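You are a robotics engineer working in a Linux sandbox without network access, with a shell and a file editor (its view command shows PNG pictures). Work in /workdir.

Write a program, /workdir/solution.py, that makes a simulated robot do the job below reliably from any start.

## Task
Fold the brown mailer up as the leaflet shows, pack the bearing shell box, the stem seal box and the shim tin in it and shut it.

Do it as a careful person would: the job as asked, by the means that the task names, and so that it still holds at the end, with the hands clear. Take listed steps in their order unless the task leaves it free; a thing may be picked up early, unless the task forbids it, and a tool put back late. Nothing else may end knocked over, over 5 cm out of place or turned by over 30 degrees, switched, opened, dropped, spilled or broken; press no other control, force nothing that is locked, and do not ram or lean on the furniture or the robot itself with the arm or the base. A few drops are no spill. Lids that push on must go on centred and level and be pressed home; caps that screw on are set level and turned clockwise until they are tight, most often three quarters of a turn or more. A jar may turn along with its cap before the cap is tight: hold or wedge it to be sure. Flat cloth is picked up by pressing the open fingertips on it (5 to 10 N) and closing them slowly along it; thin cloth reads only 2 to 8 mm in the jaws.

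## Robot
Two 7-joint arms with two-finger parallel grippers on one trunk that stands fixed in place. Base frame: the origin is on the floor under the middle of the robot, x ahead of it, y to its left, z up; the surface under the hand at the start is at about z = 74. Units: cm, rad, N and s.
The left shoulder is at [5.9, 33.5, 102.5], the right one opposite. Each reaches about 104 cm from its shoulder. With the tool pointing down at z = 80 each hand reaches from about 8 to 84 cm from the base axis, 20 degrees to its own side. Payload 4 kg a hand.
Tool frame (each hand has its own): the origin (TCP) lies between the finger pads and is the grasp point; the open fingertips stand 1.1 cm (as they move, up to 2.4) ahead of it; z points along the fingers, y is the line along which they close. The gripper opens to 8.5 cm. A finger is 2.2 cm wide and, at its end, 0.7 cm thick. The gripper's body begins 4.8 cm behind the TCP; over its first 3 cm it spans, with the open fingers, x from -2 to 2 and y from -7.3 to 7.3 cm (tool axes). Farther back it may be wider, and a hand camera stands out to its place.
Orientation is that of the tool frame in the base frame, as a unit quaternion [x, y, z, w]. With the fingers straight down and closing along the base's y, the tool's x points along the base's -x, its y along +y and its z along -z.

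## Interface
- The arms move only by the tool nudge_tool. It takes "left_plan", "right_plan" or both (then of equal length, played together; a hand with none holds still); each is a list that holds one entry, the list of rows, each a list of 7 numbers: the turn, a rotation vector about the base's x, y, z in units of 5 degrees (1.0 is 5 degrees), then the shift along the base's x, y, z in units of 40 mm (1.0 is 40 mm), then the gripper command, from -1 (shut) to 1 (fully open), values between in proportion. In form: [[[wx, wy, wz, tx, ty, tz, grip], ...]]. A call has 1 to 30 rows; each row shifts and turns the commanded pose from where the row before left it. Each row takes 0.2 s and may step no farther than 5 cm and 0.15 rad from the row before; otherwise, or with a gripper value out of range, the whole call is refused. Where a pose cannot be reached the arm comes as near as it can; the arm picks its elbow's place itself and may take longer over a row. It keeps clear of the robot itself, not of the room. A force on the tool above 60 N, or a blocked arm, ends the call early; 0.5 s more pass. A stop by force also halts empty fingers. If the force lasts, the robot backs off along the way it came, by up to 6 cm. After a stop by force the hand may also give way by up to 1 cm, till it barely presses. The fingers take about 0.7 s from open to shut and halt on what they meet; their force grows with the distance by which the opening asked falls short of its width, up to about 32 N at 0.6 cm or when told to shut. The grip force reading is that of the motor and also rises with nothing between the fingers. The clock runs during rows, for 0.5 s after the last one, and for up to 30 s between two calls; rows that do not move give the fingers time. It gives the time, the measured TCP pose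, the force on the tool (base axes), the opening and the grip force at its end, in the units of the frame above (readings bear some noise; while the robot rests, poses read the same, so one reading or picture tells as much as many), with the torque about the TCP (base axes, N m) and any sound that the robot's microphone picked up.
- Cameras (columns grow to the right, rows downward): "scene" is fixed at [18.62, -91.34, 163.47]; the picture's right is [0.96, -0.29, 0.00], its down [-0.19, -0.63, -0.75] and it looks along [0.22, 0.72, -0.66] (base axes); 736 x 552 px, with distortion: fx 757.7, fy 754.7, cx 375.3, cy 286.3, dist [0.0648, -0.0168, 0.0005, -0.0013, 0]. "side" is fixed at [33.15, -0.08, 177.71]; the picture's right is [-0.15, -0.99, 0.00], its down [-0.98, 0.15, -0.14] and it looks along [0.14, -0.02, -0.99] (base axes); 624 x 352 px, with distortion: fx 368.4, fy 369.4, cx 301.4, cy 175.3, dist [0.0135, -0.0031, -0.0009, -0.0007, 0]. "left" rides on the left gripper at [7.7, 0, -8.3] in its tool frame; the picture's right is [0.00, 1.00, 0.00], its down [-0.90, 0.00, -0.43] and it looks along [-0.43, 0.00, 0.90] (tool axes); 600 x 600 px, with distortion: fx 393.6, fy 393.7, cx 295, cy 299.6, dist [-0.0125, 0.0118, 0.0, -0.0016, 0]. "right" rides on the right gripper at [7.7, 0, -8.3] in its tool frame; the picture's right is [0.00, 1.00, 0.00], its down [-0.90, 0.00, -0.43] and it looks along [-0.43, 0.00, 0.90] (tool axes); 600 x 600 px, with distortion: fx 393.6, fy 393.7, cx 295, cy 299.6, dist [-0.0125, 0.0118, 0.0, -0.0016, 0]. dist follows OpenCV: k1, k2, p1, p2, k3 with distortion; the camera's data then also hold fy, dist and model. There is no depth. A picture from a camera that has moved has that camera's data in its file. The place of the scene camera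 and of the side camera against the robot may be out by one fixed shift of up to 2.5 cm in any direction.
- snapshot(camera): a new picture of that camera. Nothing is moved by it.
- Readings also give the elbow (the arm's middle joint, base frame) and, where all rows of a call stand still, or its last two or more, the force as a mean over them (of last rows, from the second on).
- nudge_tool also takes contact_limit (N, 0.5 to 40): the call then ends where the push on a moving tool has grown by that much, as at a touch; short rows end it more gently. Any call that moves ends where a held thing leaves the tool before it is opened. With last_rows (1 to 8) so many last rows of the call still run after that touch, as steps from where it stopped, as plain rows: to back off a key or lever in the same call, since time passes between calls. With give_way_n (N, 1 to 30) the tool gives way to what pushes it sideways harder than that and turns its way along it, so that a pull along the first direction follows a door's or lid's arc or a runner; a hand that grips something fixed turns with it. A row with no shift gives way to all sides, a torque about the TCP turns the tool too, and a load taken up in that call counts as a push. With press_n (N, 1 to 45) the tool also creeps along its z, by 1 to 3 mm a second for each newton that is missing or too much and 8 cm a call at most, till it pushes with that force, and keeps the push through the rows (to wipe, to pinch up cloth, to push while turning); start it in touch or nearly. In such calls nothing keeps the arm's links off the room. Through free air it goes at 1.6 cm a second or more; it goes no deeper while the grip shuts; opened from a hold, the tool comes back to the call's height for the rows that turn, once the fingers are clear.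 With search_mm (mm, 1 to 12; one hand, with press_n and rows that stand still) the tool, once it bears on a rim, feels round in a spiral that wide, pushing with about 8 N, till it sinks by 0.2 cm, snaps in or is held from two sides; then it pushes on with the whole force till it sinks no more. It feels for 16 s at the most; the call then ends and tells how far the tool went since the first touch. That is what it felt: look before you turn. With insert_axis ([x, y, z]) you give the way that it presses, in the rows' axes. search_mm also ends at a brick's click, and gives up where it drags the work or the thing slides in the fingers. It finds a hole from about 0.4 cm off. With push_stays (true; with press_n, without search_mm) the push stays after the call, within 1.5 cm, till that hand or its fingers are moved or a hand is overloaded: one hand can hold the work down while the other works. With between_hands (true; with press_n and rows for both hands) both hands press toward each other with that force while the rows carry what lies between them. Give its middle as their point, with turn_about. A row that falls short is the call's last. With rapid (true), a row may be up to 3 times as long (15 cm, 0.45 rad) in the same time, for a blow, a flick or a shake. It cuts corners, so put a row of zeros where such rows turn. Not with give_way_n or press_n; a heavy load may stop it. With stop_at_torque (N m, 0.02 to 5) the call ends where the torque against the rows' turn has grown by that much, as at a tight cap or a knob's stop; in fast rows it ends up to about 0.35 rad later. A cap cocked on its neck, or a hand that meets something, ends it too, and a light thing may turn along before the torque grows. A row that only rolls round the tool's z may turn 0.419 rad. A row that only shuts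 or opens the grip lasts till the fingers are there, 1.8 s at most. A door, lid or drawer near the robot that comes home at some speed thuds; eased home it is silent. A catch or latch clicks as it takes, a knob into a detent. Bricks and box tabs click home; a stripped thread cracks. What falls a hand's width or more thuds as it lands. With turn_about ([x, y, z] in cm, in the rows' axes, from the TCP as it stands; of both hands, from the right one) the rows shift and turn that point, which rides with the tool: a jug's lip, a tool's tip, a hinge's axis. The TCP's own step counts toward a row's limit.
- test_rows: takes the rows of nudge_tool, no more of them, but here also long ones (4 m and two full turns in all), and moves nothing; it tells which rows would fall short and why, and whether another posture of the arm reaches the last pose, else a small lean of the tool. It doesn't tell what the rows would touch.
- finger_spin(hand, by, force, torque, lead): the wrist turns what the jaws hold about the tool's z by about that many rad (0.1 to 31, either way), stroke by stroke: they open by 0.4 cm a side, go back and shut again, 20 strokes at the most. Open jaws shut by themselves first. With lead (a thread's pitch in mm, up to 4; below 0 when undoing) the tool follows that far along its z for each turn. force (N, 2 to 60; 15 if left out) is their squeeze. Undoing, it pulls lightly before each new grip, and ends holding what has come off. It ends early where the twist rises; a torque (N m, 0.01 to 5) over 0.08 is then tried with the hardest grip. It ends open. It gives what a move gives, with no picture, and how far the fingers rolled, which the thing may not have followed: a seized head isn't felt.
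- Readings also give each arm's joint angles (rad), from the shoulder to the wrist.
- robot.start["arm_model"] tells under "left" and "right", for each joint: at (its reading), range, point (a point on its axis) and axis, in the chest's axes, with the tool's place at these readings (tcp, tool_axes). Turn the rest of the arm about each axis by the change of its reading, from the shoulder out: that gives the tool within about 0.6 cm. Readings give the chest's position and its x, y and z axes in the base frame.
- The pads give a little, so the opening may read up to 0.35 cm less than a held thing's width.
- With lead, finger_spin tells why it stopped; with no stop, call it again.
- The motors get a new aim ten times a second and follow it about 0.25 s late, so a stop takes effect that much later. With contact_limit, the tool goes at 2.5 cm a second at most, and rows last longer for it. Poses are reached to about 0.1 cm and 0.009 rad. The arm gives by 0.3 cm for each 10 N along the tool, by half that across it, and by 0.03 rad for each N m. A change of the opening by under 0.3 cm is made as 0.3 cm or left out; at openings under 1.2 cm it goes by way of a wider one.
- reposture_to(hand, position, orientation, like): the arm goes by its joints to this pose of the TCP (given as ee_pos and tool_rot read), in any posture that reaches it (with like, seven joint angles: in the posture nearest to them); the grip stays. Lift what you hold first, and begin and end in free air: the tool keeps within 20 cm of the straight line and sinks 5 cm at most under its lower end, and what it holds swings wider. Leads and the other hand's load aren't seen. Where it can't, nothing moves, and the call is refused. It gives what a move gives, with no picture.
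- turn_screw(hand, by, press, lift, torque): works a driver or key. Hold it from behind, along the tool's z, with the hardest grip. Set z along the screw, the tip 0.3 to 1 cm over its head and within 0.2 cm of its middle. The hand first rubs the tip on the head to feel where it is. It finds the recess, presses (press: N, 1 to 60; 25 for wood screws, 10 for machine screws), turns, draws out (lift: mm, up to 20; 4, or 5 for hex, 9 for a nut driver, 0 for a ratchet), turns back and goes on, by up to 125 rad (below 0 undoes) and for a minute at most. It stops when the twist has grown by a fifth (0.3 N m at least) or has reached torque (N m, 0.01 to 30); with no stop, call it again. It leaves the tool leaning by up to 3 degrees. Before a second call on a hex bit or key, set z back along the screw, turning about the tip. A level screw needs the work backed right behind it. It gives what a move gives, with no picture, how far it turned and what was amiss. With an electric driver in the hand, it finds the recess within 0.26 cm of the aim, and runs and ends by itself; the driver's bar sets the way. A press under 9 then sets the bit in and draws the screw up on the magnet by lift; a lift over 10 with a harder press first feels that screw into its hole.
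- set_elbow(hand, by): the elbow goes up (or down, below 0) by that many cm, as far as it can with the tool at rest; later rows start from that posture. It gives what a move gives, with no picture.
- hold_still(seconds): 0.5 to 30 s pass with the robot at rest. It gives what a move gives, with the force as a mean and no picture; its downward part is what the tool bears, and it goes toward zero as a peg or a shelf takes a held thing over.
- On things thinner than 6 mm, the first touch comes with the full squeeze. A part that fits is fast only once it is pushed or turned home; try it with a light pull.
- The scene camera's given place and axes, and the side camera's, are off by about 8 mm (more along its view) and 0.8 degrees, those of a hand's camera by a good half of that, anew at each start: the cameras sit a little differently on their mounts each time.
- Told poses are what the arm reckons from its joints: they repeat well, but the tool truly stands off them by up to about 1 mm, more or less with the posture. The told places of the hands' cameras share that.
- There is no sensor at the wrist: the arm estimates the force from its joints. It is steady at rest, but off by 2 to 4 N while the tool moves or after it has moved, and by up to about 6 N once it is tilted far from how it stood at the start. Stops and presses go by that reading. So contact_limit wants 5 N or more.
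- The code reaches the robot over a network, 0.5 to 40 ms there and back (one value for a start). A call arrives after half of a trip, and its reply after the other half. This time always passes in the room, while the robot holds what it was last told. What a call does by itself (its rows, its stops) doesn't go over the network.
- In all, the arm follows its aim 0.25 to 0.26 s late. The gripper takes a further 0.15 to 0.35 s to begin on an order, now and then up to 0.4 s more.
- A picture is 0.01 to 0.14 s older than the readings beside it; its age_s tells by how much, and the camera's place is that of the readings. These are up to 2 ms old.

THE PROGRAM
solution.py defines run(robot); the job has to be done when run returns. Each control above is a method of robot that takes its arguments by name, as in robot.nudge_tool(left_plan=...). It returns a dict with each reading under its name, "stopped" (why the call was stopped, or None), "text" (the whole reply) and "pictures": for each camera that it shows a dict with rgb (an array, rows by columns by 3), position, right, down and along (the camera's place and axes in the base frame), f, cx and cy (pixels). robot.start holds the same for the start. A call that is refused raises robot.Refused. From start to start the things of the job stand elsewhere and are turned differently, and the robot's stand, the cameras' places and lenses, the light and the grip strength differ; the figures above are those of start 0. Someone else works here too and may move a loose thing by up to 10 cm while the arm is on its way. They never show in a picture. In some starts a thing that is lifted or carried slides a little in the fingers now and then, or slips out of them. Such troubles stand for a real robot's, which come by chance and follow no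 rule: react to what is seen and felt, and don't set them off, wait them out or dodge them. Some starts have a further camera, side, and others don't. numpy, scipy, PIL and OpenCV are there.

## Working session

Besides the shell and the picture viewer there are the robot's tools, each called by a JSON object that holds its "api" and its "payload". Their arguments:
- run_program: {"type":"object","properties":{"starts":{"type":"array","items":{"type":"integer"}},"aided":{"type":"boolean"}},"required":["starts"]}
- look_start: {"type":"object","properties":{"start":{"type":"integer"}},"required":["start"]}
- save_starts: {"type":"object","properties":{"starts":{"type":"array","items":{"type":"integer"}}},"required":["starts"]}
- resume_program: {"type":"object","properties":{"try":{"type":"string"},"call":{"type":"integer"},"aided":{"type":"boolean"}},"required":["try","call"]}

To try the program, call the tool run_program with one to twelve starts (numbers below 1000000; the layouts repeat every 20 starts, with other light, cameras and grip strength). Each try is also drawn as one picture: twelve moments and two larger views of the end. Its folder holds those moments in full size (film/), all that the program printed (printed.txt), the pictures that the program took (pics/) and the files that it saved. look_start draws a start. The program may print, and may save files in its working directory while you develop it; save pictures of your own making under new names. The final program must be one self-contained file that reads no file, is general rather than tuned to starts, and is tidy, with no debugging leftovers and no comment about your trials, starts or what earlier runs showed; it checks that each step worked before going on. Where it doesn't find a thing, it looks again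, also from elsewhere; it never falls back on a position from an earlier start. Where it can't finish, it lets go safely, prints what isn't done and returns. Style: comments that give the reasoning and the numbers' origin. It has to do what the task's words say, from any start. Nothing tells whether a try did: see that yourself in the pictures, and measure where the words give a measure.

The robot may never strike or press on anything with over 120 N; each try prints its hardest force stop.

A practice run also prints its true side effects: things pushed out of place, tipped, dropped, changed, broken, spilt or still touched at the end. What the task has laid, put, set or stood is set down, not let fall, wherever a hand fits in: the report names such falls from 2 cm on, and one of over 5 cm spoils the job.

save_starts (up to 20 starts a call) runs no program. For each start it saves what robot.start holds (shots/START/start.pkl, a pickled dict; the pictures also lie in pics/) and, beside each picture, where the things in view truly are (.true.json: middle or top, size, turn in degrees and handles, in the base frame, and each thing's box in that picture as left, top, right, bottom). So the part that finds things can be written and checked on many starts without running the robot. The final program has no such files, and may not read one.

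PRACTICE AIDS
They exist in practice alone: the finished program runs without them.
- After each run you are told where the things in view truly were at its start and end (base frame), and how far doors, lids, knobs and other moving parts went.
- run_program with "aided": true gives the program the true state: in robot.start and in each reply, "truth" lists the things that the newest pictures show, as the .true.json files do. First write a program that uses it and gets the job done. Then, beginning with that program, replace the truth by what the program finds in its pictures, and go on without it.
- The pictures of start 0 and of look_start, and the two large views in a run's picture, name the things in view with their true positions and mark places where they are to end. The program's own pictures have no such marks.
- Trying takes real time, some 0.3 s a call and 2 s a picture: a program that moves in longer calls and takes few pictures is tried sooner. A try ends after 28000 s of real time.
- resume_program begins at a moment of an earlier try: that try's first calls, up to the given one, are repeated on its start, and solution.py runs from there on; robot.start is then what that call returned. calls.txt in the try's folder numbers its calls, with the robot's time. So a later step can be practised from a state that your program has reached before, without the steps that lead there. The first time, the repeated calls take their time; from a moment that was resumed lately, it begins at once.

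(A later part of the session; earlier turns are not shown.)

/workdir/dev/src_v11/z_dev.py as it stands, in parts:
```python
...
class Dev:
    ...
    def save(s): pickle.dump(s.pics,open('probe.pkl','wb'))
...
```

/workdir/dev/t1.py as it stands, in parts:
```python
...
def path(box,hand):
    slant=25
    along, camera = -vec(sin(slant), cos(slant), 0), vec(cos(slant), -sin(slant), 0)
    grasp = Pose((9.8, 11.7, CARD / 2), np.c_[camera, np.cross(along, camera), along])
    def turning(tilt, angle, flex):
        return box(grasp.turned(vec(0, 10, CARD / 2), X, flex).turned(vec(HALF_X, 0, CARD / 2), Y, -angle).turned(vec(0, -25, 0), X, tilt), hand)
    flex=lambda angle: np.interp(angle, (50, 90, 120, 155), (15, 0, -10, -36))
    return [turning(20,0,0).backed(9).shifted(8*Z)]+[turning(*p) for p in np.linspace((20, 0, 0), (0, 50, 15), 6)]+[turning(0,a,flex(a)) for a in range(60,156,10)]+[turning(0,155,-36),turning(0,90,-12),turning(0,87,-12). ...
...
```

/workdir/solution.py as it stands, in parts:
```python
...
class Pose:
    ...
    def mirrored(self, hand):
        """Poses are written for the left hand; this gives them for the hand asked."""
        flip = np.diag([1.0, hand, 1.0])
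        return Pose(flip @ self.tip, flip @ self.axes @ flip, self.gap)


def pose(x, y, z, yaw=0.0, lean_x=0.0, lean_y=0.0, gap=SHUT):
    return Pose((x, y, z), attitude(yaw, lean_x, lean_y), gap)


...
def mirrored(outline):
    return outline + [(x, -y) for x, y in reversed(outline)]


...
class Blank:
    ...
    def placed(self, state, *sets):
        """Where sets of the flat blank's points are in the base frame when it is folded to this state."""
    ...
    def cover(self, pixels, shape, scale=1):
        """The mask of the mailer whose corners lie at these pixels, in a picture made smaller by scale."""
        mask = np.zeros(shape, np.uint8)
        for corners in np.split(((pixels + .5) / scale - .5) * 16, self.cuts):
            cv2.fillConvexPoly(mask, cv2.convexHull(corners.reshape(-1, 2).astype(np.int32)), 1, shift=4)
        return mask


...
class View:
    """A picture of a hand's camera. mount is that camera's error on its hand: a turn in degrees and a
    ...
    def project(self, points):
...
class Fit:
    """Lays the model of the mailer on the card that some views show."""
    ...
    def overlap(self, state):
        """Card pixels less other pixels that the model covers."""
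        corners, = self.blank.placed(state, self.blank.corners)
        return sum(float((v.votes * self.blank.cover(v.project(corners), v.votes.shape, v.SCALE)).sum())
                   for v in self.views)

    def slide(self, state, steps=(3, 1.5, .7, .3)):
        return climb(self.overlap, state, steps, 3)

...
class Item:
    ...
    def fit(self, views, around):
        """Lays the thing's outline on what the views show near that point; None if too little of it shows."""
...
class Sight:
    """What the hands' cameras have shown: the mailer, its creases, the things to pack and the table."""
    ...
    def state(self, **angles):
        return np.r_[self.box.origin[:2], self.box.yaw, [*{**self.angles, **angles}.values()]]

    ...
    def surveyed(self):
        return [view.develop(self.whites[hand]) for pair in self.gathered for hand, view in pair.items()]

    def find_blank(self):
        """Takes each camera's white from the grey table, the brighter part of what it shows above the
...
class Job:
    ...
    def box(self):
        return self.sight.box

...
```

```bash
cd /workdir; sed -n 1000,1300p solution.py
```

```text
        length with the ears, that with the back wall up) or too near the open lid."""
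        room = min([distance_to(f.local(point), (-6.3, 6.3), 25) for f in self.flat_route + self.route] +
                   [distance_to(f.local(point), (-13.1, 31.4), 15.8) + 1 for f in self.flat_route] +
                   [distance_to(f.local(point), (-7, 8), 15.8) for f in self.route] + [99]) - item.radius
        return min(room - 1, room_at_lid(self.goal.local(point)))

    def make_room(self, item):
        """Moves a thing to the nearest good spot if it is in the way of the folding or too far for packing."""
        if self.astray is item:
            self.find(item)
        at = item.at.origin
        hand = self.hand_for(at)
        far = not holds_on(item, hand)
        if self.sight.inside(at) or not far and (self.latched or self.room_at(item, at) > 0):
            return
        spots = []
        for point in self.sight.bare_spots():
            reach = np.linalg.norm(from_shoulder(hand, point)[:2])
            apart = min(np.linalg.norm(point - other.at.origin) for other in self.items if other is not item)
            if self.hand_for(point) == hand and 38 + 14 * far < reach < 66 and apart > 10:
                spots.append((min(self.room_at(item, point), 1.5) - .02 * np.linalg.norm(point - at), *point[:2]))
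        if not spots:
            return
        _, x, y = max(spots)
        to = Frame(x, y, bearing(hand, vec(x, y, TABLE)) + 20 * hand * (not far))
        hand, hold = self.pick(item, far)
        self.carry(hand, hold.at(height=CARRY), hold.at(to, CARRY))
        self.set_down(hand, hold, to, 2.4)
        self.arms.go(hand, hold.at(to, 3), within_reach(hand, hold.at(to, 12)))
        item.at = to
        if not self.sight.spot(item, hand):
            raise Failed('the %s is not where it was put' % item.name)
        self.astray = None
        self.clear(hand)

    def place(self, x, y, height=0.0):
        """A frame at this point of the mailer's own, and square to it."""
        return Frame(*self.box.point((x, y, 0))[:2], self.box.yaw, TABLE + height)

    def give_way(self, item):
        """Has the mailer stand square at its goal, or as far beside it as it must to leave the hand room
        at a thing that has come to lie near it."""
        p = self.goal.local(item.at.origin)
        shift = min((s for s in range(-18, 19) if room_at_lid(p - s * Y) > 0), key=abs, default=0)
        to = Frame(*self.goal.point(shift * Y)[:2], 0)
        if np.linalg.norm(to.origin - self.box.origin) > 2 or abs(self.box.yaw) > 6:
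            hand = LEFT if to.origin[1] > item.at.origin[1] else RIGHT
            self.take_front(hand, 3, 5, to, 89)
            self.let_go(hand)
            self.find(item)
        x, y, _ = self.box.local(item.at.origin)
        if abs(shift) > 6 and abs(x) < 3.5:
            # It may have tumbled off the wall and stand on its edge. The fingertips, passing 3 cm above
            # the table, miss a thing that lies flat and tip one that stands.
            hand = self.hand_for(item.at.origin)
            sweep = (-4.5, 12), (-4.5, 3), (4, 3), (4, 12)
            self.arms.go(hand, *[self.box(pose(x, abs(y) + out, z, 0, -15), hand) for out, z in sweep], step=1.5)
            self.find(item)

    def pack(self, item):
        self.make_room(item)
        if not self.sight.inside(item.at.origin):
            self.give_way(item)
            self.put_in(item)
        if not self.sight.inside(item.at.origin):
            raise Failed('it is not in the mailer')
        x, y, _ = self.box.local(item.at.origin)
        if abs(item.slot[1]) > ROOM and 0 < y / item.slot[1] < .8:
            # It has slipped in short of its place, where it would leave no room for the others.
            self.push_aside(self.hand_for(item.at.origin), item, min(x, item.slot[0]), y - np.sign(y))

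    def put_in(self, item):
        """Brings the thing to the mailer's side, looks at the mailer and at the grip, and lifts it in."""
        arms, sight = self.arms, self.sight
        hand, hold = self.pick(item)
        taken = sight.in_hand(item, hand)
        x, y, _ = self.box.local(hold.frame.origin)
        # The hand passes the lid's wing, and turns, where its camera keeps 2 cm off that: 31 cm out.
        aside = hand * max(hand * y, 31)
        out = Frame(*self.place(x, aside).origin[:2], hold.frame.yaw)
        beside = hold.at(self.place(-2, 19 * hand), CARRY)
        self.carry(hand, *[hold.at(frame, CARRY) for frame in (hold.frame, out, self.place(-2, aside))], beside)
        before = self.box
        self.look(-hand)
        if np.linalg.norm(self.box.origin - before.origin) > 3 or abs(self.box.yaw - before.yaw) > 6:
            raise Failed('the mailer has been moved')
        if sight.has_slid(item, hand, taken):
            raise Failed('it has slid in the fingers')

        x, y = item.slot[0], np.clip(item.slot[1], -ROOM, ROOM)
        inside = self.place(x, y, CARD)
        over = hold.at(self.place(min(x, 0), 16 * hand), WALL + 2.6)
        try:
            self.carry(hand, over, hold.at(inside, WALL + 2.3))
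            self.set_down(hand, hold, inside, .6)
        except Failed:
            if hand in arms.holding:
                self.carry(hand, arms.aim[hand].shifted((over.tip - arms.aim[hand].tip) * Z), over, beside)
            raise
        if abs(item.slot[1]) > ROOM:
            self.push_aside(hand, item, x, y + .7 * np.sign(y))
        else:
            self.leave(hand, item, x, y)

    def push_aside(self, hand, item, x, start):
        """Slides the thing from y = start to its slot with the inner finger. The wrist leans towards the
        middle by 20 degrees, which lifts the outer finger over the thing and keeps the hand off the wall."""
        arms, y, out = self.arms, item.slot[1], np.sign(item.slot[1])

        def pushing(to, gap):
            p = pose(x, to - out * item.size[1] / 2, 1, 0, item.lean, 0, gap)
            p = p.turned(p.tip, p.axes[:, 0], -20 * out)
            return self.box(p.shifted(out * gap / 2 * p.axes[:, 1]).backed(-shortening(gap)))

        first = pushing(start, item.size[1] + .7)
        if arms.aim[hand].tip[2] < TABLE + WALL:
            arms.go(hand, first, step=.5, swing=3)
        else:
            arms.go(hand, first.backed(12), first.backed(7))
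            if arms.go(hand, first, step=.5, contact_limit=8):
                return self.leave(hand, item, x, start)
        arms.go(hand, pushing(y, 4), pushing(y - .4 * out, 4), step=.4)
        self.leave(hand, item, x, y)

    def leave(self, hand, item, x, y):
        """Lifts the hand out of the mailer, and looks whether the thing lies at that point of it."""
        self.arms.go(hand, self.arms.aim[hand].shifted(10 * Z))
        item.at = self.place(x, y, CARD)
        seen = self.sight.spot(item, hand)
        self.look()
        if not seen:
            self.find(item)

    # ---------------------------------------------------------------- holding the mailer

    def take_front(self, hand, y, lean, to, angle=None):
        """Pinches the front wall at y, sets it to angle and slides the mailer to the place asked.
        Returns the hold in the mailer's frame."""
        arms, box = self.arms, self.box
        # The cameras see this wall edge-on, so its angle is kept to the range in which it stands by itself.
        now = np.clip(self.angles['front'], 78, 89)
        angle = angle or now
        hold = front_hold(y, lean, now).opened(4.5)
        over = hold.backed(5)
        arms.go(hand, box(over.shifted(vec(-5, 0, 6)), hand), box(over, hand))
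        if arms.go(hand, box(hold, hand), step=.5, contact_limit=10) or not arms.take(hand, CARD):
            raise Failed('the fingers missed the front wall')
        hold = front_hold(y, lean, angle)
        arms.go(hand, box(hold, hand), swing=3)
        self.holder = hand, arms.aim[hand]
        if np.linalg.norm(to.origin - box.origin) > 1 or abs(to.yaw - box.yaw) > 2:
            lifted = hold.shifted(.4 * Z)
            arms.go(hand, box(lifted, hand), to(lifted, hand), to(hold, hand), step=1, swing=3)
            self.sight.box = box = to
            self.holder = hand, arms.aim[hand]
        self.angles['front'] = angle
        self.look(-hand)
        seen = self.box.local(box.origin)
        if abs(seen[0]) > .8 or abs(seen[1]) > 2 or abs(self.box.yaw - box.yaw) > 3:
            raise Failed('the mailer is not where the fingers should have brought it')
        # The pads fix x and yaw better than a picture does; along the wall only the picture tells.
        self.sight.box = Frame(*box.point((0, -seen[1], 0))[:2], box.yaw)
        return front_hold(y + hand * seen[1], lean, angle)

    def let_go(self, hand):
        self.holder = None
        self.arms.grip(hand, 4)
        over = self.arms.aim[hand].backed(5)
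        self.arms.go(hand, over, over.shifted(self.box.rot @ vec(-5, 0, 6)), self.rest(hand))

    def press_floor(self, hand, hold, newtons):
        """Puts the fingertips on the floor's far half and looks whether the blank is still there."""
        arms, box = self.arms, self.box
        over = within_reach(hand, box(hold.backed(12), hand), 72.5)
        arms.go(hand, over, over.backed(-11.6))
        arms.press(hand, newtons)
        self.look(-hand)
        if np.linalg.norm(self.box.origin - box.origin) > 1.5:
            raise Failed('the blank has been moved')

    # ---------------------------------------------------------------- folding

    def front_wall(self):
        """Flat card gives the fingers no hold, so the blank is dragged till its front wall juts over the
        table's edge. One hand then holds the floor down; the other hooks the wall up and pushes it over."""
        arms = self.arms
        # The end of the wall that is nearer to the table's edge is lifted.
        end, lean = 4 * np.sign(self.box.yaw), -20
        axes = attitude(90, lean)
        # The nearer arm holds, unless that leaves the other one too cramped at the table's edge.
        hand = LEFT if self.box.origin[1] < 0 else RIGHT
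        hook = self.box(Pose((-HALF_X - WALL - 2, end, -2), axes)).shifted(-max(self.overhang_missing(), 0) * X)
        if stretch(hand, hook) < 27.5:
            hand = -hand
        holder = -hand
        up, face = -axes[:, 2], vec(cos(lean), 0, -sin(lean))
        hinge = vec(-HALF_X, end * hand, CARD / 2)

        def pushing(angle, inside=0.0):
            # Till the wall is as steep as the finger, its edge rides on the finger's back, 2 cm from the tip.
            along, outward = way(180 - angle), way(270 - angle)
            if angle < 90 + lean:
                p = Pose(hinge + WALL * along + CARD / 2 * outward - 2 * up + (inside - 1.35) * face, axes)
            else:
                p = touching(hinge + 5.2 * along, outward, axes)
            return self.box(p, hand)

        hold = pose(4, 2 - end * hand, CARD, 90, 10)
        for _ in range(5):
            need = self.overhang_missing()
            if need < .4:
                break
            # The fingertips grip the card little better than the table does: it follows about half way.
            self.press_floor(holder, hold, 12)
            arms.go(holder, arms.aim[holder].shifted(-X * min(2 * need, 8)), step=.7, press_n=12)
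            arms.go(holder, arms.aim[holder].backed(8))
            self.look()
        self.press_floor(holder, hold, 24)
        arms.go(hand, pushing(0, -.8).backed(14), pushing(0, -.8).backed(3.5))
        if arms.go(hand, pushing(0, -.8), step=.5, contact_limit=8):
            raise Failed('the fingers did not get past the edge of the front wall')
        arms.go(hand, pushing(0, .3), step=.3)
        angles = 5, 10, 15, 20, 30, 40, 50, 60, *range(70, 146, 15)
        arms.go(hand, *[pushing(a, .3) for a in angles], pushing(148), step=.8)
        arms.wait(5)
        arms.go(hand, *[pushing(a) for a in (130, 110, 90, 75)], step=1.5)
        arms.move({h: [arms.aim[h].backed(14)] for h in NAME})
        self.clear(holder)
        self.look(front=81)

    def back_wall(self):
        """Tipping the blank by its front wall lifts a back ear far enough for the other hand to pinch it.
        That hand swings the wall, with the lid on it, up and over the floor."""
        arms, hand = self.arms, self.back_hand
        holder = -hand
        hold = self.take_front(holder, 3, 0, self.station)
        box = self.box

        def holding(tilt):
            return box(tipped(hold, 25, tilt), holder)

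        def turning(tilt, angle):
            return box(on_back_ear(tilt, angle), hand)

        # The blank is let down as the wall rises: from 50 degrees on, the hand clears the table without it.
        angles = np.linspace(np.clip(self.angles['back'], 0, 65), 50, 11)
        path = np.c_[np.interp(angles, (0, 50), (20, 0)), angles]
        arms.go(holder, *[holding(tilt) for tilt in np.linspace(0, path[0, 0], 5)], step=1, swing=2.5)
        start = turning(*path[0]).opened(5)
        arms.go(hand, start.backed(9).shifted(8 * Z), start.backed(7), start)
        if not arms.take(hand, CARD):
            raise Failed('the fingers missed the back ear')
        arms.move({hand: [turning(*p) for p in path], holder: [holding(p[0]) for p in path]}, step=1, swing=3)
        # The lid comes down where the holder is.
        self.let_go(holder)
        # Afterwards the wall is led back to where it will stand, so that it neither springs nor drags the mailer.
        back = [turning(0, 120).turned(box.point((HALF_X, 0, CARD / 2)), box.rot @ Y, a) for a in (15, 30, 33)]
        self.holder = hand, back[-1]
        arms.go(hand, *[turning(0, a) for a in (*range(60, 121, 10), 128, 136, 143, 150, 155)], step=1, swing=4)
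        arms.wait(5)
        arms.go(hand, *[turning(0, a) for a in (145, 135, 120)], *back, step=1, swing=4)
        self.holder = None
        arms.grip(hand, 3)
        arms.go(hand, arms.aim[hand].backed(7), arms.aim[hand].backed(10).shifted(8 * Z))
        self.look(front=81, back=86, **{side('back ear', hand): -15})

    def square_up(self):
        hand = LEFT if self.box.origin[1] < 0 else RIGHT
        self.take_front(hand, 4, 8, self.goal)
        self.let_go(hand)
        self.look(front=81)

    def ears(self, hand):
        """Sweeps the back and then the front ear of one side inwards with the shut fingertips."""
        arms = self.arms
        self.take_front(-hand, 5, 15, self.goal, 86)
        box = self.box

        def pushing(end, angle):
            up, inward = vec(end * cos(85), 0, sin(85)), vec(-end * sin(85), 0, cos(85))
            hinge = vec(end * HALF_X, 10, CARD / 2) + 3.2 * up
            # At the back the hand comes from the side, under the lid's wing.
            part = np.clip(angle / 90, 0, 1)
            axes = attitude(0, -15 * part, 55 - 15 * part) if end > 0 else attitude(0, 0, 15)
            along, outward = cos(angle) * Y + sin(angle) * inward, sin(angle) * Y - cos(angle) * inward
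            return box(touching(hinge + 4 * along, outward, axes), hand)

        for end, start in ((1, pushing(1, -40).shifted(box.rot @ (2.5 * X))), (-1, pushing(-1, -25))):
            arms.go(hand, start.backed(8).shifted(6 * Z), start.backed(6), start)
            arms.go(hand, *[pushing(end, a) for a in (*range(-15, 151, 15), 156)], step=1.2)
            arms.wait(4.5)
            arms.go(hand, *[pushing(end, a) for a in (135, 120, 100, 80, 65)], pushing(end, 65).backed(9), step=1.5)
            if end > 0:
                arms.go(hand, box(pose(-2, 24, 14, 0, 0, 25), hand))
        self.clear(hand)
        self.let_go(-hand)
        self.look_ahead(*NAME, front=81, back=78, **{side('front ear', hand): 84, side('back ear', hand): 84})

    def raise_side(self, hand):
        """Tips the mailer to get the fingertips under a side wall and lifts that against the ears, where it
        can't be bent past upright; so it sinks back to about 45 degrees."""
```

```bash
cd /workdir; sed -n 1300,1589p solution.py
```

```text
        can't be bent past upright; so it sinks back to about 45 degrees."""
        arms, holder = self.arms, -hand
        hold = self.take_front(holder, 5, 15, self.goal, 89)
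        box = self.box

        def holding(tilt):
            return box(tipped(hold, HALF_Y + CARD / 2, tilt), holder)

        arms.go(holder, holding(9.5), holding(19), step=1, swing=2.5)
        path = [box(on_side_wall(5, *p), hand) for p in ((22, 14, 62), (45, 24, 46), (65, 32, 35), (85, 40, 30))]
        under, outward = path[0], box.rot @ Y * hand
        arms.go(hand, under.shifted(12 * outward + 8 * Z), under.shifted(9 * outward), under)
        arms.go(holder, holding(9.5), holding(0), step=1, swing=2.5)
        arms.go(hand, *path[1:], step=1.2)
        arms.wait(2)
        arms.go(hand, path[2], path[1], path[1].backed(8), self.rest(hand), step=2)
        self.let_go(holder)
        self.look(front=82, **{side('outer', hand): 45, side('top', hand): 7})

    def roll_side(self, hand):
        """Rolls a side wall in over its ears and latches it. The inner wall passes between the front and
        the back wall only if the back wall is within 7 degrees of upright and the front wall not past it."""
        arms, holder = self.arms, -hand
        self.take_front(holder, 5, 15, self.goal, 88)
        if not self.latched:
            self.straighten_back_wall(hand)
        arms.heard = ''
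        self.roll_in(hand)
        self.angles.update({side(part, hand): 90 for part in ('outer', 'top', 'inner', 'front ear', 'back ear')})
        self.latch(hand)
        # The holder stays till the other hand is out, which would else drag the mailer along.
        arms.grip(hand, 3)
        arms.go(hand, arms.aim[hand].backed(9), self.rest(hand))
        self.let_go(holder)
        if 'click' not in arms.heard:
            raise Failed('its tabs did not click home')
        self.latched.add(hand)
        self.angles.update(front=89, back=88)
        # The table that the blank covered or swept is free from now on.
        self.flat_route, self.route, self.sight.bare = [], [], self.sight.top
        self.look()

    def straighten_back_wall(self, hand):
        """Folding the ears pulls the back wall open to about 75 degrees; holding it at 93 sets it to 85."""
        arms, box, axes = self.arms, self.box, attitude(0, 15, 50)

        def pushing(angle):
            return box(touching(vec(HALF_X, 7.5, CARD / 2) + 5.3 * way(angle), way(angle - 90), axes), hand)

        away = within_reach(hand, pushing(55).backed(22))
        arms.go(hand, away, pushing(55).backed(8), pushing(55))
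        arms.go(hand, pushing(70), pushing(80), pushing(93), step=.6)
        arms.wait(7)
        arms.go(hand, pushing(65), pushing(65).backed(8), away, step=2)

    def roll_in(self, hand):
        """The shut fingertips stand the wall up and bend its inner part over. Then the jaws open: the outer
        finger backs the outer wall, and the inner one pushes the inner wall down and draws it close."""
        arms = self.arms

        def pushing(wall, roll, lean=0, *more):
            return self.box(on_side_wall(25 - lean / 2, wall, roll, lean, *more), hand)

        def backing(wall, lean, gap):
            p = on_rolled_wall(5.7, gap, 11 - gap / 2).backed(-shortening(gap)).turned(vec(0, 11, 5.7), X, -lean)
            return self.box(p.turned(vec(0, HALF_Y, 0), X, wall - 90), hand)

        if self.angles[side('top', hand)] + self.angles[side('inner', hand)] < 80:
            arms.go(hand, pushing(35, 15, 40).backed(8), pushing(35, 15, 40))
            arms.go(hand, pushing(50, 24, 35), pushing(65, 32, 28), pushing(80, 42, 10), pushing(85, 58), step=1)
            arms.go(hand, *[pushing(85, 58, 0, y) for y in np.linspace(9.3, 12.6, 7)])
            arms.go(hand, pushing(86, 76, 0, 12.5), pushing(86, 94, 0, 12.4), pushing(86, 112, 0, 12.1), step=.4)
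        else:
            # A wall that was rolled but did not latch may have sunk back to 50 degrees, with its inner part
            # lying on the ears. The open jaws take all of it between them, and the outer finger stands it up.
            # The inner one, raised by the wrist's lean, then comes down on the inner wall from above.
            arms.go(hand, backing(40, 0, OPEN).backed(10))
            arms.go(hand, *[backing(*p, OPEN) for p in np.linspace((40, 0), (90, 22), 6)], step=1, swing=3)
            arms.go(hand, *[backing(90, 22, gap) for gap in np.linspace(8, 5, 7)], backing(90, 0, 5), swing=3)
        arms.go(hand, *[pushing(87, r, 0, y) for r, y in np.linspace((116, 11.9), (132, 11.1), 6)],
                *[pushing(89, r, 0, y, d) for r, y, d in np.linspace((135, 11.05, 4.2), (158, 10.7, 6), 8)])

    def latch(self, hand):
        """Clamps the double wall, which brings its tabs to their slots, and bears on its top with the palm.
        The tabs drop in only while the jaws give the wall some play; so if there is no click, clamping and
        easing take turns under the load."""
        arms = self.arms

        def clamping(*how):
            return self.box(on_rolled_wall(*how), hand)

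        def bear_down(z, gap, newtons):
            while z > -.3 and arms.read(hand, 'ft_force')[2] < newtons:
                z -= .2
                arms.go(hand, clamping(z, gap))
            return z

        arms.go(hand, *[clamping(2, gap, y) for gap, y in np.linspace((2.4, 9.2), (0, 10.05), 5)], *[clamping(2)] * 4)
        for _ in range(6):
            # The double wall is 0.95 cm thick. The palm meets its top when the tips are 1.2 cm up or lower.
            arms.grip(hand, 1.4)
            arms.go(hand, clamping(1.2, 1.4), step=.2)
            low = bear_down(1.2, 1.4, 22)
            if 'click' in arms.heard:
                break
            light = (low + 1.2) / 2
            arms.go(hand, clamping(light, 1.4), *[clamping(light)] * 5)
            bear_down(light, SHUT, 26)
        arms.grip(hand, 1.4)
        arms.go(hand, clamping(2, 1.4), clamping(2, 2.4))

    def lid_flaps(self, hand):
        self.take_front(-hand, 3, 5, self.goal, 89)
        if self.angles['flap'] < 50:
            self.flap(hand)
        self.wing(hand)
        self.let_go(-hand)
        self.look(flap=65, **{side('wing', hand): 90})

    def flap(self, hand):
        """Pinches the tuck flap from the side and turns it about its crease on top of the upright lid.
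        It needs only a start, since the fingers steer it while the lid is shut."""
        arms, box, now = self.arms, self.box, self.angles['flap']
        crease = vec(HALF_X + .2, 0, 19.02)
        grasp = Pose(crease + (0, 6, 3), attitude(270, 0, 90))

        def folded(angle):
            return box(grasp.turned(crease, Y, -angle), hand)

        start = folded(now).opened(5)
        arms.go(hand, box(pose(0, 26, 26, 180, 0, 45), hand), start.backed(12), start)
        if not arms.take(hand, CARD):
            raise Failed('the fingers missed the tuck flap')
        arms.go(hand, *[folded(a) for a in np.linspace(now, 115, 13)[1:]], swing=5)
        arms.wait(4)
        arms.go(hand, *[folded(a) for a in np.linspace(115, 69, 6)[1:]], swing=5)
        arms.grip(hand, 3)
        arms.go(hand, arms.aim[hand].backed(12).opened(SHUT))
        self.angles['flap'] = 65

    def wing(self, hand):
        """Pushes a wing round to square; then one finger goes behind the lid, which would else give way,
        and the jaws squeeze the wing against it. To pass inside the side wall it must stay at about 90."""
        arms, box, axes = self.arms, self.box, attitude(90, 0, 65)
        deep = 160 if self.angles[side('wing', hand)] < 60 else 165

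        def pushing(angle, stop=None):
            along, outward = vec(-sin(angle), cos(angle), 0), vec(cos(angle), sin(angle), 0)
            return box(astride(vec(HALF_X, 9.2, 12.5) + 4 * along, outward, axes, X, stop), hand)

        arms.go(hand, pushing(-20).backed(10), pushing(-20))
        arms.go(hand, *[pushing(a) for a in (0, 15, 30, 45, 60, 75, 88)], step=1)
        arms.go(hand, *[pushing(88, x) for x in np.linspace(2.5, 7, 6)])
        arms.go(hand, *[pushing(*p) for p in np.linspace((92, 7), (deep, 6.4), 12)], step=.4)
        arms.wait(4)
        arms.go(hand, *[pushing(*p) for p in np.linspace((deep, 6.4), (80, 7), 6)],
                pushing(80, 7).backed(10).opened(SHUT))
        self.clear(hand)

    def shut_lid(self):
        """One hand backs the back wall. The other takes the lid's top between its fingers, one on the lid
        and one on the tuck flap, and so steers the flap's edge in behind the front wall as the lid comes
        down. Then the flap's finger opens out of the way and the other presses the lid home."""
        arms, box = self.arms, self.box
        hand = LEFT if box.origin[1] > 0 else RIGHT
        holder = -hand
        hinge = vec(HALF_X, 0, CARD / 2 + WALL)
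        first = np.clip(self.angles['lid'] + 10, 10, 55)

        def between(near, far):
            span = far - near
            gap = np.linalg.norm(span)
            p = pose(*(near + far) / 2, 90, -np.degrees(np.arctan2(span[2], span[0])), gap=gap)
            return box(p.backed(-shortening(gap)), hand)

        def on_flap(lid, flap, down):
            return hinge + 11.95 * way(90 + lid) + down * way(90 + lid + flap) + CARD / 2 * way(lid + flap)

        def on_lid(lid):
            return hinge + np.interp(lid, (10, 55), (10.9, 7.65)) * way(90 + lid) + CARD / 2 * way(lid)

        def catching(p, x=0.0, y=0.0, z=0.0):
            # The catch is laid out for a lid at 10 degrees, and turned with one that is farther down.
            return p.shifted(box.rot @ vec(x, y * hand, z)).turned(box.point(hinge), box.rot @ Y, 10 - first)

        stop = box(touching(vec(HALF_X + .1, 3, 5), X, attitude(0, 12, 63)), holder)
        away = within_reach(holder, stop.backed(20).shifted(box.rot @ vec(1, 0, 3)), 72)
        arms.go(holder, away, stop.shifted(box.rot @ X), stop)
        near, far = on_flap(10, 84, 4.2), on_lid(10)
        wide = between(near, far + 2.5 * X)
        arms.go(hand, catching(wide, 2.8, 20, 7), catching(wide, 2.8, 0, 7), catching(wide, 2.8, 0, 3))
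        arms.go(hand, catching(wide, 2.5, 0, 1), catching(wide), step=.7)
        arms.go(hand, *[catching(between(near, p)) for p in np.linspace(far + 2.5 * X, far, 6)])
        # The lid's angle, the flap's, and how far from its crease the finger is. The flap's edge passes the
        # front wall's top at a lid of about 60 degrees, and needs over 105 there to be inside it.
        for leg in (((22, 86, 4.2), (35, 88, 4.2)), ((45, 93, 4.2), (51, 104, 4.2)),
                    ((57, 113, 4.2), (64, 110, 3.8)), ((70, 106, 3.1), (75, 102, 2.2))):
            leg = [(max(lid, first), flap, down) for lid, flap, down in leg]
            arms.go(hand, *[between(on_flap(*p), on_lid(p[0])) for p in leg], step=.5)
            # Jaws that stay wider than asked, even when given time, have the flap jammed on something.
            if arms.gap(hand) > arms.aim[hand].gap + .3:
                arms.wait(1)
            if arms.gap(hand) > arms.aim[hand].gap + .6:
                raise Failed('the tuck flap has jammed')
        arms.go(hand, *[between(on_lid(75) - gap * way(15), on_lid(75)) for gap in np.linspace(4.5, 8, 6)])
        arms.go(hand, *[between(on_lid(lid) - 8 * way(15), on_lid(lid)) for lid in (80, 86, 90, 92)], step=.5)
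        arms.wait(6)
        arms.move({h: [arms.aim[h].backed(14)] for h in NAME})
        self.look(lid=89, flap=90)

    # ---------------------------------------------------------------- the steps and their checks

    def steps(self):
        """The job in the leaflet's order: each step's name, what does it, and the least angles at which
        the pictures must afterwards show the creases that it works on, for the next step to succeed."""
        yield 'finding the blank and the three things', self.survey, {}
        for item in self.items:
            yield 'getting the %s out of the way' % item.name, partial(self.make_room, item), {}
        yield 'raising the front wall', self.front_wall, {'front': 65}
        yield 'raising the back wall', self.back_wall, {'back': 65}
        yield 'squaring the mailer up', self.square_up, {}
        for hand in NAME:
            yield ('folding in the ' + side('ears', hand), partial(self.ears, hand),
                   {side('front ear', hand): 55, side('back ear', hand): 55})
        for hand in NAME:
            yield 'raising the ' + side('wall', hand), partial(self.raise_side, hand), {side('outer', hand): 25}
        for hand in NAME:
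            yield ('rolling in the ' + side('wall', hand), partial(self.roll_side, hand),
                   {side(part, hand): 80 for part in ('outer', 'top', 'inner')})
        for item in self.items:
            yield 'packing the ' + item.name, partial(self.pack, item), {}
        for hand in NAME:
            yield ('folding the tuck flap and the ' + side('wing', hand), partial(self.lid_flaps, hand),
                   {'flap': 50, side('wing', hand): 85})
        yield 'shutting the lid', self.shut_lid, {'lid': 80}

    def back_off(self):
        """Sets down what is held and lets go, the hand that has the mailer last, and clears the hands."""
        arms = self.arms
        holder, at_ease = self.holder or (RIGHT, None)
        for hand in (-holder, holder):
            arms.aim[hand] = now = arms.measured(hand, arms.aim[hand].gap)
            width = arms.holding.pop(hand, 0)
            if width > CARD:
                arms.go(hand, now.shifted((TABLE + .3 - now.tip[2]) * Z), step=.5, contact_limit=8)
            elif width and hand == holder and at_ease:
                arms.go(hand, at_ease, step=1, swing=3)
            if arms.gap(hand) > CARD / 2:
                arms.grip(hand, min(arms.gap(hand) + (1 if width > CARD else 2.5), OPEN))
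            if np.linalg.norm(arms.aim[hand].tip - self.rest(hand).tip) > 2:
                away = within_reach(hand, arms.aim[hand].backed(10))
                up = within_reach(hand, away.shifted(max(TABLE + 20 - away.tip[2], 0) * Z))
                arms.go(hand, away, up, self.rest(hand).opened(up.gap), step=2)
        self.holder = None
        self.clear()

    def attempt(self, what, step, least):
        """Does a step, and again from what the pictures show if it broke off or did not hold.
        Tells whether it is done."""
        broke_off = False
        for _ in range(5):
            try:
                if broke_off:
                    self.back_off()
                    if self.goal:
                        self.look(**{crease: self.angles[crease] for crease in least})
                broke_off = False
                step()
                if all(self.angles[crease] > angle for crease, angle in least.items()):
                    return True
                print('While %s: it did not hold.' % what)
            except Failed as why:
                print('While %s: %s.' % (what, why))
                broke_off = True
        return False

    def do(self):
        steps = list(self.steps())
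        while steps and self.attempt(*steps[0]):
            del steps[0]
        if steps:
            print('Not done: %s.' % '; '.join(what for what, _, _ in steps))
            with suppress(Failed):
                self.back_off()
        else:
            print('The mailer is folded, packed and shut.')


def run(robot):
    Job(robot).do()
```

```bash
cd /workdir; cat dev/mk.sh; cat dev/final.sh; cat src/z_dev.py; ls runs/093_start312 runs/093_start312/film; head -c 1500 runs/093_start312/pics/005_left.json; echo; cat runs/093_start312/pics/006_right.json; echo; cat runs/093_start312/pics/008_left.json; echo; cat runs/093_start312/pics/009_right.json
```

```text
#!/bin/bash
cd /workdir; cat src/a_*.py src/b_*.py src/c_*.py src/z_dev.py - 2>/dev/null > solution.py; python3 -m py_compile solution.py
#!/bin/bash
# builds the finished program, without the debugging lines
cd /workdir; cat src/a_motion.py src/b_sight.py src/c_job.py | grep -v '#D' | grep -v '^ *D\.' > solution.py; python3 -m py_compile solution.py; grep -n '\bD\.' solution.py; awk 'length>120{print FILENAME": "FNR" "length}' solution.py; wc -l solution.py

# ---------------------------------------------------------------- dev aids
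import pickle
np.set_printoptions(precision=2,suppress=True,linewidth=200)
SHORT={'front wall':'F','back wall':'B','lid':'Lid','tuck flap':'T','left front ear':'lfe','right front ear':'rfe','left back ear':'lbe','right back ear':'rbe',
 'left outer wall':'lo','right outer wall':'ro','left wall top':'lt','right wall top':'rt','left inner wall':'li','right inner wall':'ri','left lid wing':'lw','right lid wing':'rw'}
LONG={'F':'front','B':'back','Lid':'lid','T':'flap',**{h[0]+k:h+' '+v for h in ('left','right') for k,v in (('fe','front ear'),('be','back ear'),('o','outer'),('t','top'),('i','inner'),('w','wing'))}}
class Dev:
    def __init__(s,robot):
        s.r=robot; s.chunk=30; s.fr=None; s.only=None; s.calls=-1; s.pics={}; s.th={}; s.fresh={}; s.last=robot.start; s.start=robot.start; s.Refused=robot.Refused; s.new=[]; s.sight=None; s.states={}; s.job=None; s.keep(robot.start)
    def keep(s,r):
        s.calls+=1; t=r.get('truth') or []
        if isinstance(t,dict): t=t['things']
        s.fresh={x['name']:x for x in t}; s.th.update(s.fresh); s.last={**s.last,**r}
        for l in r['text'].split('\n'):
            if not l.startswith(('time_s','left_','right_','chest','truth','left joints allow','right joints allow','stops so far','taken')) and 'as much as was asked' not in l and 'left the tool' not in l and r is not s.start:
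                print('  note:',l[:230])
        for h in ('left','right'):
            if r.get(h+'_elbow',[0,0,99])[2]<85: print('  LOW ELBOW',h,r[h+'_elbow'])
        return r
    def __getattr__(s,n):
        f=getattr(s.r,n)
        return lambda **kw: s.keep(f(**kw))
    def snap(s,n,c): s.pics[n]=s.snapshot(camera=c)['pictures'][c]; s.pics[n]['truth']=s.fresh; s.pics[n]['gap']=s.last.get(c+'_finger_gap')
    def ang(s):
        a={SHORT[k[13:]]:v['now'] for k,v in s.fresh.items() if 'now' in v}; m=s.fresh.get('brown mailer')
        if m and m['tilt']<2:
            f=Frame(m['centre'][0],m['centre'][1],m['yaw']+90)
            w=[s.where(n) for n in('left lid wing','right lid wing')]
            if 'B' not in a and w[0] is not None and w[1] is not None and abs(a.get('Lid',0))<3:
                p=f.local((w[0]+w[1])/2); a['b']=np.degrees(np.arctan2(p[2]-.15,p[0]-6.15))
        for n,k in (('left back ear','B'),('right back ear','B'),('left front ear','F'),('right front ear','F')):
            t=s.fresh.get('brown mailer '+n)
            if t and k not in a and m and m['tilt']<2:
                ax=np.array(t['axis']); ax=ax*np.sign(ax[2]); ax=ax@turn(Z,m['yaw']+90)
                a[k]=np.degrees(np.arctan2(ax[2],ax[0]*(1 if k=='B' else -1))); a.pop('b',None)
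        return a
    def frame(s):
        m=s.th['brown mailer']; a=m['yaw']+90
        for n,sg in (('front wall',1),('back wall',1),('left outer wall',0),('right outer wall',0)):
            t=s.fresh.get('brown mailer '+n)
            if t:
                b=np.degrees(np.arctan2(t['axis'][1],t['axis'][0])); b=(b-a+45)%90-45+a; a=(a+b)/2; break
        return Frame(m['centre'][0],m['centre'][1],a)
    def show(s,tag,fr=None,only=None):
        m=s.fresh.get('brown mailer'); w=''
        if m: w='%s %.0f t%s'%(np.array(m['centre'])-[0,0,74] if fr is None else fr.local(m['centre']),m['yaw']+90-(fr.yaw if fr else 0),m['tilt'])
        print(tag,'t=%.0f'%s.last['time_s'],w,' '.join('%s=%.0f'%(k,v) for k,v in sorted(s.ang().items()) if abs(v)>=1.5 and (not s.only or k in s.only)),
              '| L',np.round(s.last['left_ft_force']).astype(int),'R',np.round(s.last['right_ft_force']).astype(int))
    def step(s,arms,plans):
        if s.chunk<30:
            h=list(plans)[0]; s.show('  %s g%.2f/%.2f'%(s.fr.local(arms.aim[h].tip).round(1),arms.gap(h),arms.aim[h].gap),s.fr)
    def watch(s,fr,n=30): s.fr=fr; s.chunk=n
    def where(s,n):
        t=s.fresh.get('brown mailer '+n); return None if t is None else np.array(t['centre'])
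    def mark(s,t):
        print('--',t,'c%d'%s.calls,'#%d'%([x[0] for x in s.job.steps()]+[t]).index(t)); s.states[s.calls]=dump(s.job); pickle.dump(s.states,open('states.pkl','wb'))
    def snapshot(s,camera):
        import sys
        r=s.keep(s.r.snapshot(camera=camera)); p=r['pictures'][camera]; f=sys._getframe(1); names=[]
        while f: names.append(f.f_code.co_name); j=f.f_locals.get('self'); s.sight=j if type(j).__name__=='Sight' else s.sight; f=f.f_back
        who=[n for n in names if n in('survey','find','in_hand','spot','press_floor','take_front','back_off','front_wall','back_wall','square_up','ears','raise_side','roll_side','pack','lid_flaps','shut_lid','resume')]+['x']
        who=who[1] if who[0]=='spot' and who[1]=='find' else who[0]; a=s.sight.arms
        k='%03d_%s_%s'%(len(s.pics),who,camera[0]); s.new=s.new+[k]
        s.pics[k]=dict(p,truth=s.fresh,call=s.calls,hands={h:(a.measured(h).tip,a.measured(h).axes,a.gap(h)) for h in NAME})
        return r
    def merged(s,n):
        t={}
        for k in s.new[-n:]: t.update(s.pics[k]['truth'])
        return t,s.new[-n]
    def seen(s,S,views,share,what,expected,state=None):
        t,k=s.merged(len(views)); s.fresh=t; st=S.state() if state is None else state
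        for q in s.new[-len(views):]: s.pics[q].update(state=st,expected=dict(expected),mounts={h:m.copy() for h,m in S.mounts.items()},whites=S.whites)
        est=dict(zip(S.blank.creases,st[3:])); SH={v:q for q,v in LONG.items()}; a=s.ang() if t else {}; err=''
        if 'brown mailer' in t: f=s.frame(); err='err%s'%(st[:3]-np.r_[f.origin[:2],f.yaw]).round(1)
        ang=' '.join('%s=%.0f%s'%(SH[c],v,'/%.0f'%a[SH[c]] if SH[c] in a else '') for c,v in est.items() if c in expected or abs(a.get(SH[c],v)-v)>8)
        print('==',k,'c%d t%.0f'%(s.calls,s.last['time_s']),st[:3].round(1),err,'q%.2f'%share,ang)
        if what=='calibrate': print('   edge %.1f'%S.edge,*['%s %s'%(i.paint,i.at and np.r_[i.at.origin[:2],i.at.yaw].round(1)) for i in S.items])
    def spotted(s,S,views,item,at,what='spot'):
        t,k=s.merged(len(views)); t=t.get(item.name)
        for q in s.new[-len(views):]: s.pics[q].update(item=item.name,at=at and np.r_[at.origin[:2],at.yaw,at.origin[2]],mounts={h:m.copy() for h,m in S.mounts.items()},whites=S.whites)
        e='' if not(t and at) else 'err%s z%.1f t%s'%(np.r_[at.origin[:2]-t['centre'][:2],0 if item.round else (at.yaw-t['yaw']+90)%180-90].round(1),t['centre'][2]-74-item.size[2]/2,t['tilt'])
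        print('  ',k,item.paint,at and np.r_[at.origin[:2],at.yaw].round(1),e)
    def save(s): pickle.dump(s.pics,open('probe.pkl','wb'))
def plain(v):
    if isinstance(v,Frame): return ('Frame',*map(float,v.origin[:2]),float(v.yaw),float(v.origin[2]))
    if isinstance(v,Item): return ('Item',v.name)
    if isinstance(v,list): return [plain(x) for x in v]
    return v
def dump(j):
    import copy
    S=j.sight
    return copy.deepcopy(dict(job={k:plain(v) for k,v in vars(j).items() if k not in('arms','sight','items','holder') and not callable(v) or isinstance(v,Frame)},
        sight={k:plain(v) for k,v in vars(S).items() if k not in('robot','arms','blank','items','fit','gathered')},
        items=[{k:plain(getattr(i,k)) for k in('at',)} for i in j.items],gaps={h:j.arms.aim[h].gap for h in NAME}))
def load(j,d):
    def full(v):
        if isinstance(v,tuple) and v and isinstance(v[0],str): return Frame(*v[1:]) if v[0]=='Frame' else [i for i in j.items if i.name==v[1]][0]
        return [full(x) for x in v] if isinstance(v,list) else v
    for o,k in((j,d['job']),(j.sight,d['sight']),*zip(j.items,d['items'])):
        for n,v in k.items(): setattr(o,n,full(v))
    for h in NAME: j.arms.aim[h].gap=d['gaps'][h]
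def resume(j):
    import base64,zlib
    load(j,pickle.loads(zlib.decompress(base64.b85decode(STATE))))
def run(robot):
    global D
    import sys,traceback
    out=sys.stdout; sys.stdout=open('log.txt','w',buffering=1)
    D=Dev(robot)
    try: D.job=Job(D); test(D.job)
    except Failed as e: print('FAILED',e); D.show('at fail')
    except Exception: print(traceback.format_exc()[-500:])
    finally:
        sys.stdout.close(); sys.stdout=out; D.save()
        print(''.join([l[:150] for l in open('log.txt') if 'joints' not in l][-1:]))
EDGES={(41,2,-15):30,(55,-7,3):45,(49,-10,9):35,(37,2,-20):25,(53,-15,21):40,(55,-3,-9):40,(56,2,8):40,(47,0,14):30,(49,3,2):30,(47,0,15.2):35,(38,-15,15):25,(42,-12,21):30,(45,-22,-7):30,(56,7,-9):40,(46,-3,-9):35,(54,0,-27):40,(49,6,34):35,(47,-8,-19):35,(42,-8,25):25,(45,-11,12):35}
def edge(j): return EDGES[min(EDGES,key=lambda k:np.linalg.norm(np.r_[j.box.origin[:2],j.box.yaw]-k))]
runs/093_start312:
calls.txt
film
film.png
pics
printed.txt
solution.py

runs/093_start312/film:
00_0s.png
01_18s.png
02_18s.png
03_27s.png
04_33s.png
05_39s.png
06_39s.png
07_45s.png
08_52s.png
09_60s.png
10_60s.png
11_62s.png
{"position": [29.22, 21.98, 113.2], "right": [0.0001, 1.0, 0.0041], "down": [0.9347, -0.0016, 0.3556], "along": [0.3556, 0.0038, -0.9347], "f": 393.6, "cx": 295.0, "cy": 299.6, "fy": 393.7, "dist": [-0.0125, 0.0118, 0.0, -0.0016, 0], "model": "radial", "age_s": 0.041}
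{"position": [29.25, -22.0, 113.43], "right": [-0.005, 1.0, 0.0044], "down": [0.9367, 0.0032, 0.3503], "along": [0.3502, 0.0058, -0.9367], "f": 393.6, "cx": 295.0, "cy": 299.6, "fy": 393.7, "dist": [-0.0125, 0.0118, 0.0, -0.0016, 0], "model": "radial", "age_s": 0.021}
{"position": [45.17, 27.9, 109.27], "right": [-0.0063, 1.0, 0.0047], "down": [0.7007, 0.0011, 0.7135], "along": [0.7135, 0.0077, -0.7006], "f": 393.6, "cx": 295.0, "cy": 299.6, "fy": 393.7, "dist": [-0.0125, 0.0118, 0.0, -0.0016, 0], "model": "radial", "age_s": 0.038}
{"position": [45.08, -28.01, 109.57], "right": [-0.0065, 1.0, -0.0016], "down": [0.7056, 0.0057, 0.7085], "along": [0.7085, 0.0034, -0.7057], "f": 393.6, "cx": 295.0, "cy": 299.6, "fy": 393.7, "dist": [-0.0125, 0.0118, 0.0, -0.0016, 0], "model": "radial", "age_s": 0.041}
```

View /workdir/runs/093_start312/film.png

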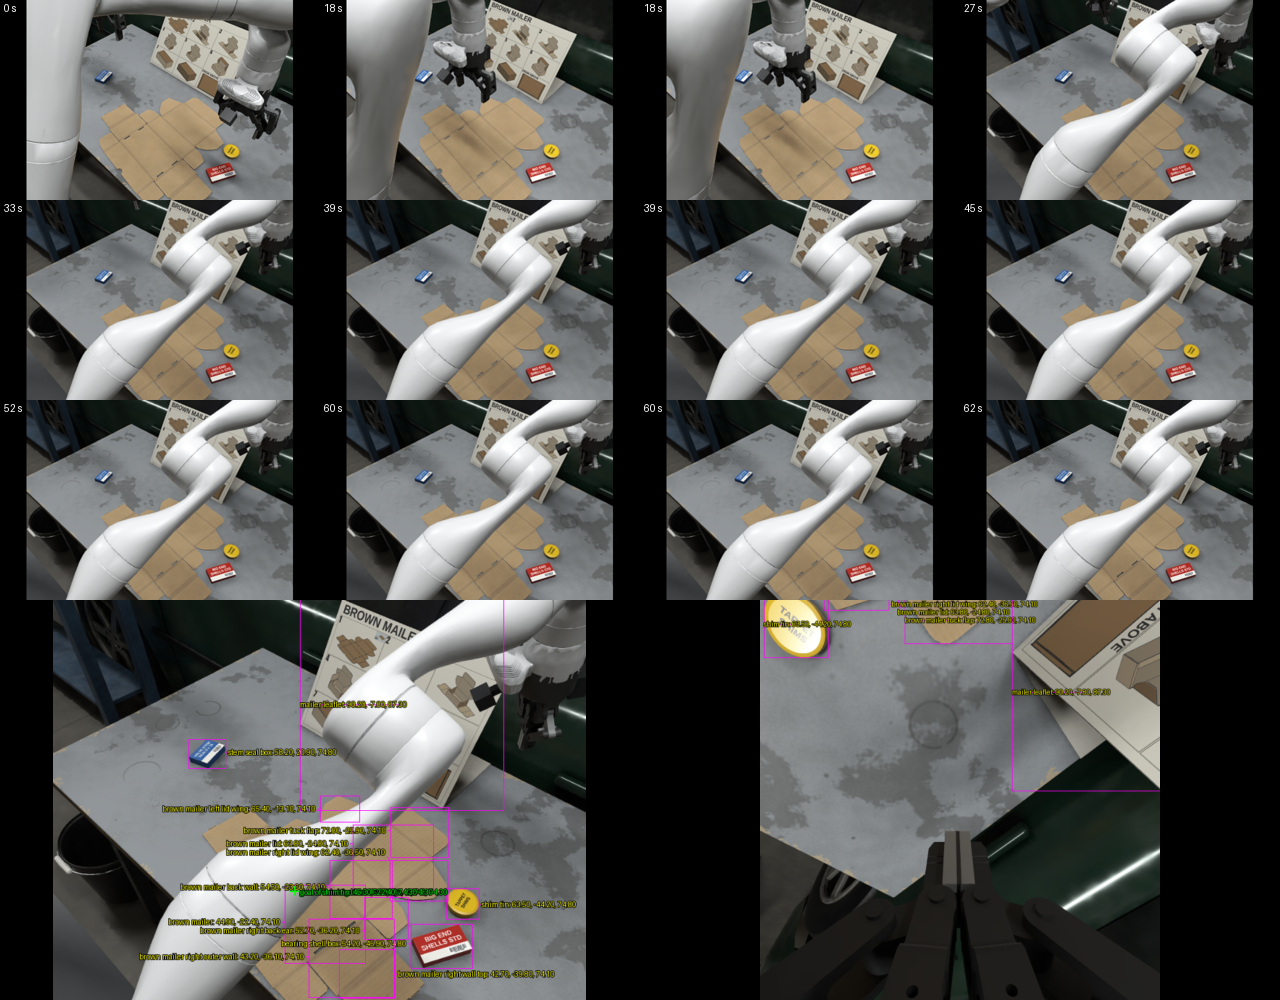

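```bash
cd /workdir; cat > dev/replay.py <<'E'
import sys,json,numpy as np,cv2,importlib.util
from PIL import Image
spec=importlib.util.spec_from_file_location('S',sys.argv[2] if len(sys.argv)>2 else '/workdir/solution.py'); S=importlib.util.module_from_spec(spec); spec.loader.exec_module(S)
import glob,os
def load(f):
    p=json.load(open(f[:-4]+'.json')); p['rgb']=np.array(Image.open(f).convert('RGB')); return p
def sight(run):
    fs=sorted(f for f in glob.glob(run+'/pics/*.png') if not os.path.basename(f).startswith('000'))[:4]
    s=S.Sight(None,None)
    for k,p in enumerate((S.pose(36,22,S.TABLE+28,0,5),S.pose(56,28,S.TABLE+28,0,-20))):
        s.gathered.append({h:S.View(load(fs[2*k+i]),s.mounts[h],p.mirrored(h),p.mirrored(-h)) for i,h in enumerate(S.NAME)})
    return s
if __name__=='__main__':
    s=sight(sys.argv[1]); s.find_blank(); print(s.box.origin,s.box.yaw,s.whites)
    vs=s.surveyed(); fit=S.Fit(s.blank,vs); st=s.state(); print('overlap',fit.overlap(st)); t=st.copy(); t[:3]=44.9,-22.4,-7; print('true',fit.overlap(t),fit.slide(t)[0])
    rows=[]
    for v in vs:
        im=np.clip(v.rgb,0,255).astype(np.uint8); c,=s.blank.placed(st,s.blank.corners); m=s.blank.cover(v.project(c),im.shape[:2])
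        cs,_=cv2.findContours(m,cv2.RETR_LIST,cv2.CHAIN_APPROX_NONE); im=cv2.drawContours(im.copy(),cs,-1,(255,0,255),2)
        vo=cv2.resize(((v.votes+1)*127).astype(np.uint8),(600,600),interpolation=cv2.INTER_NEAREST)
        rows.append(np.vstack([im,np.dstack([vo]*3)]))
    Image.fromarray(np.hstack(rows)).resize((1600,800)).save('/workdir/dev/a.png')
E
python3 dev/replay.py runs/093_start312
```

```text
[104.  -37.4  74. ] 35.4 {1: array([144.39131, 150.67477, 154.7051 ], dtype=float32), -1: array([157.27905, 155.06906, 153.42119], dtype=float32)}
overlap -709.2747936248779
true -8771.526184082031 -8662.710388183594
```

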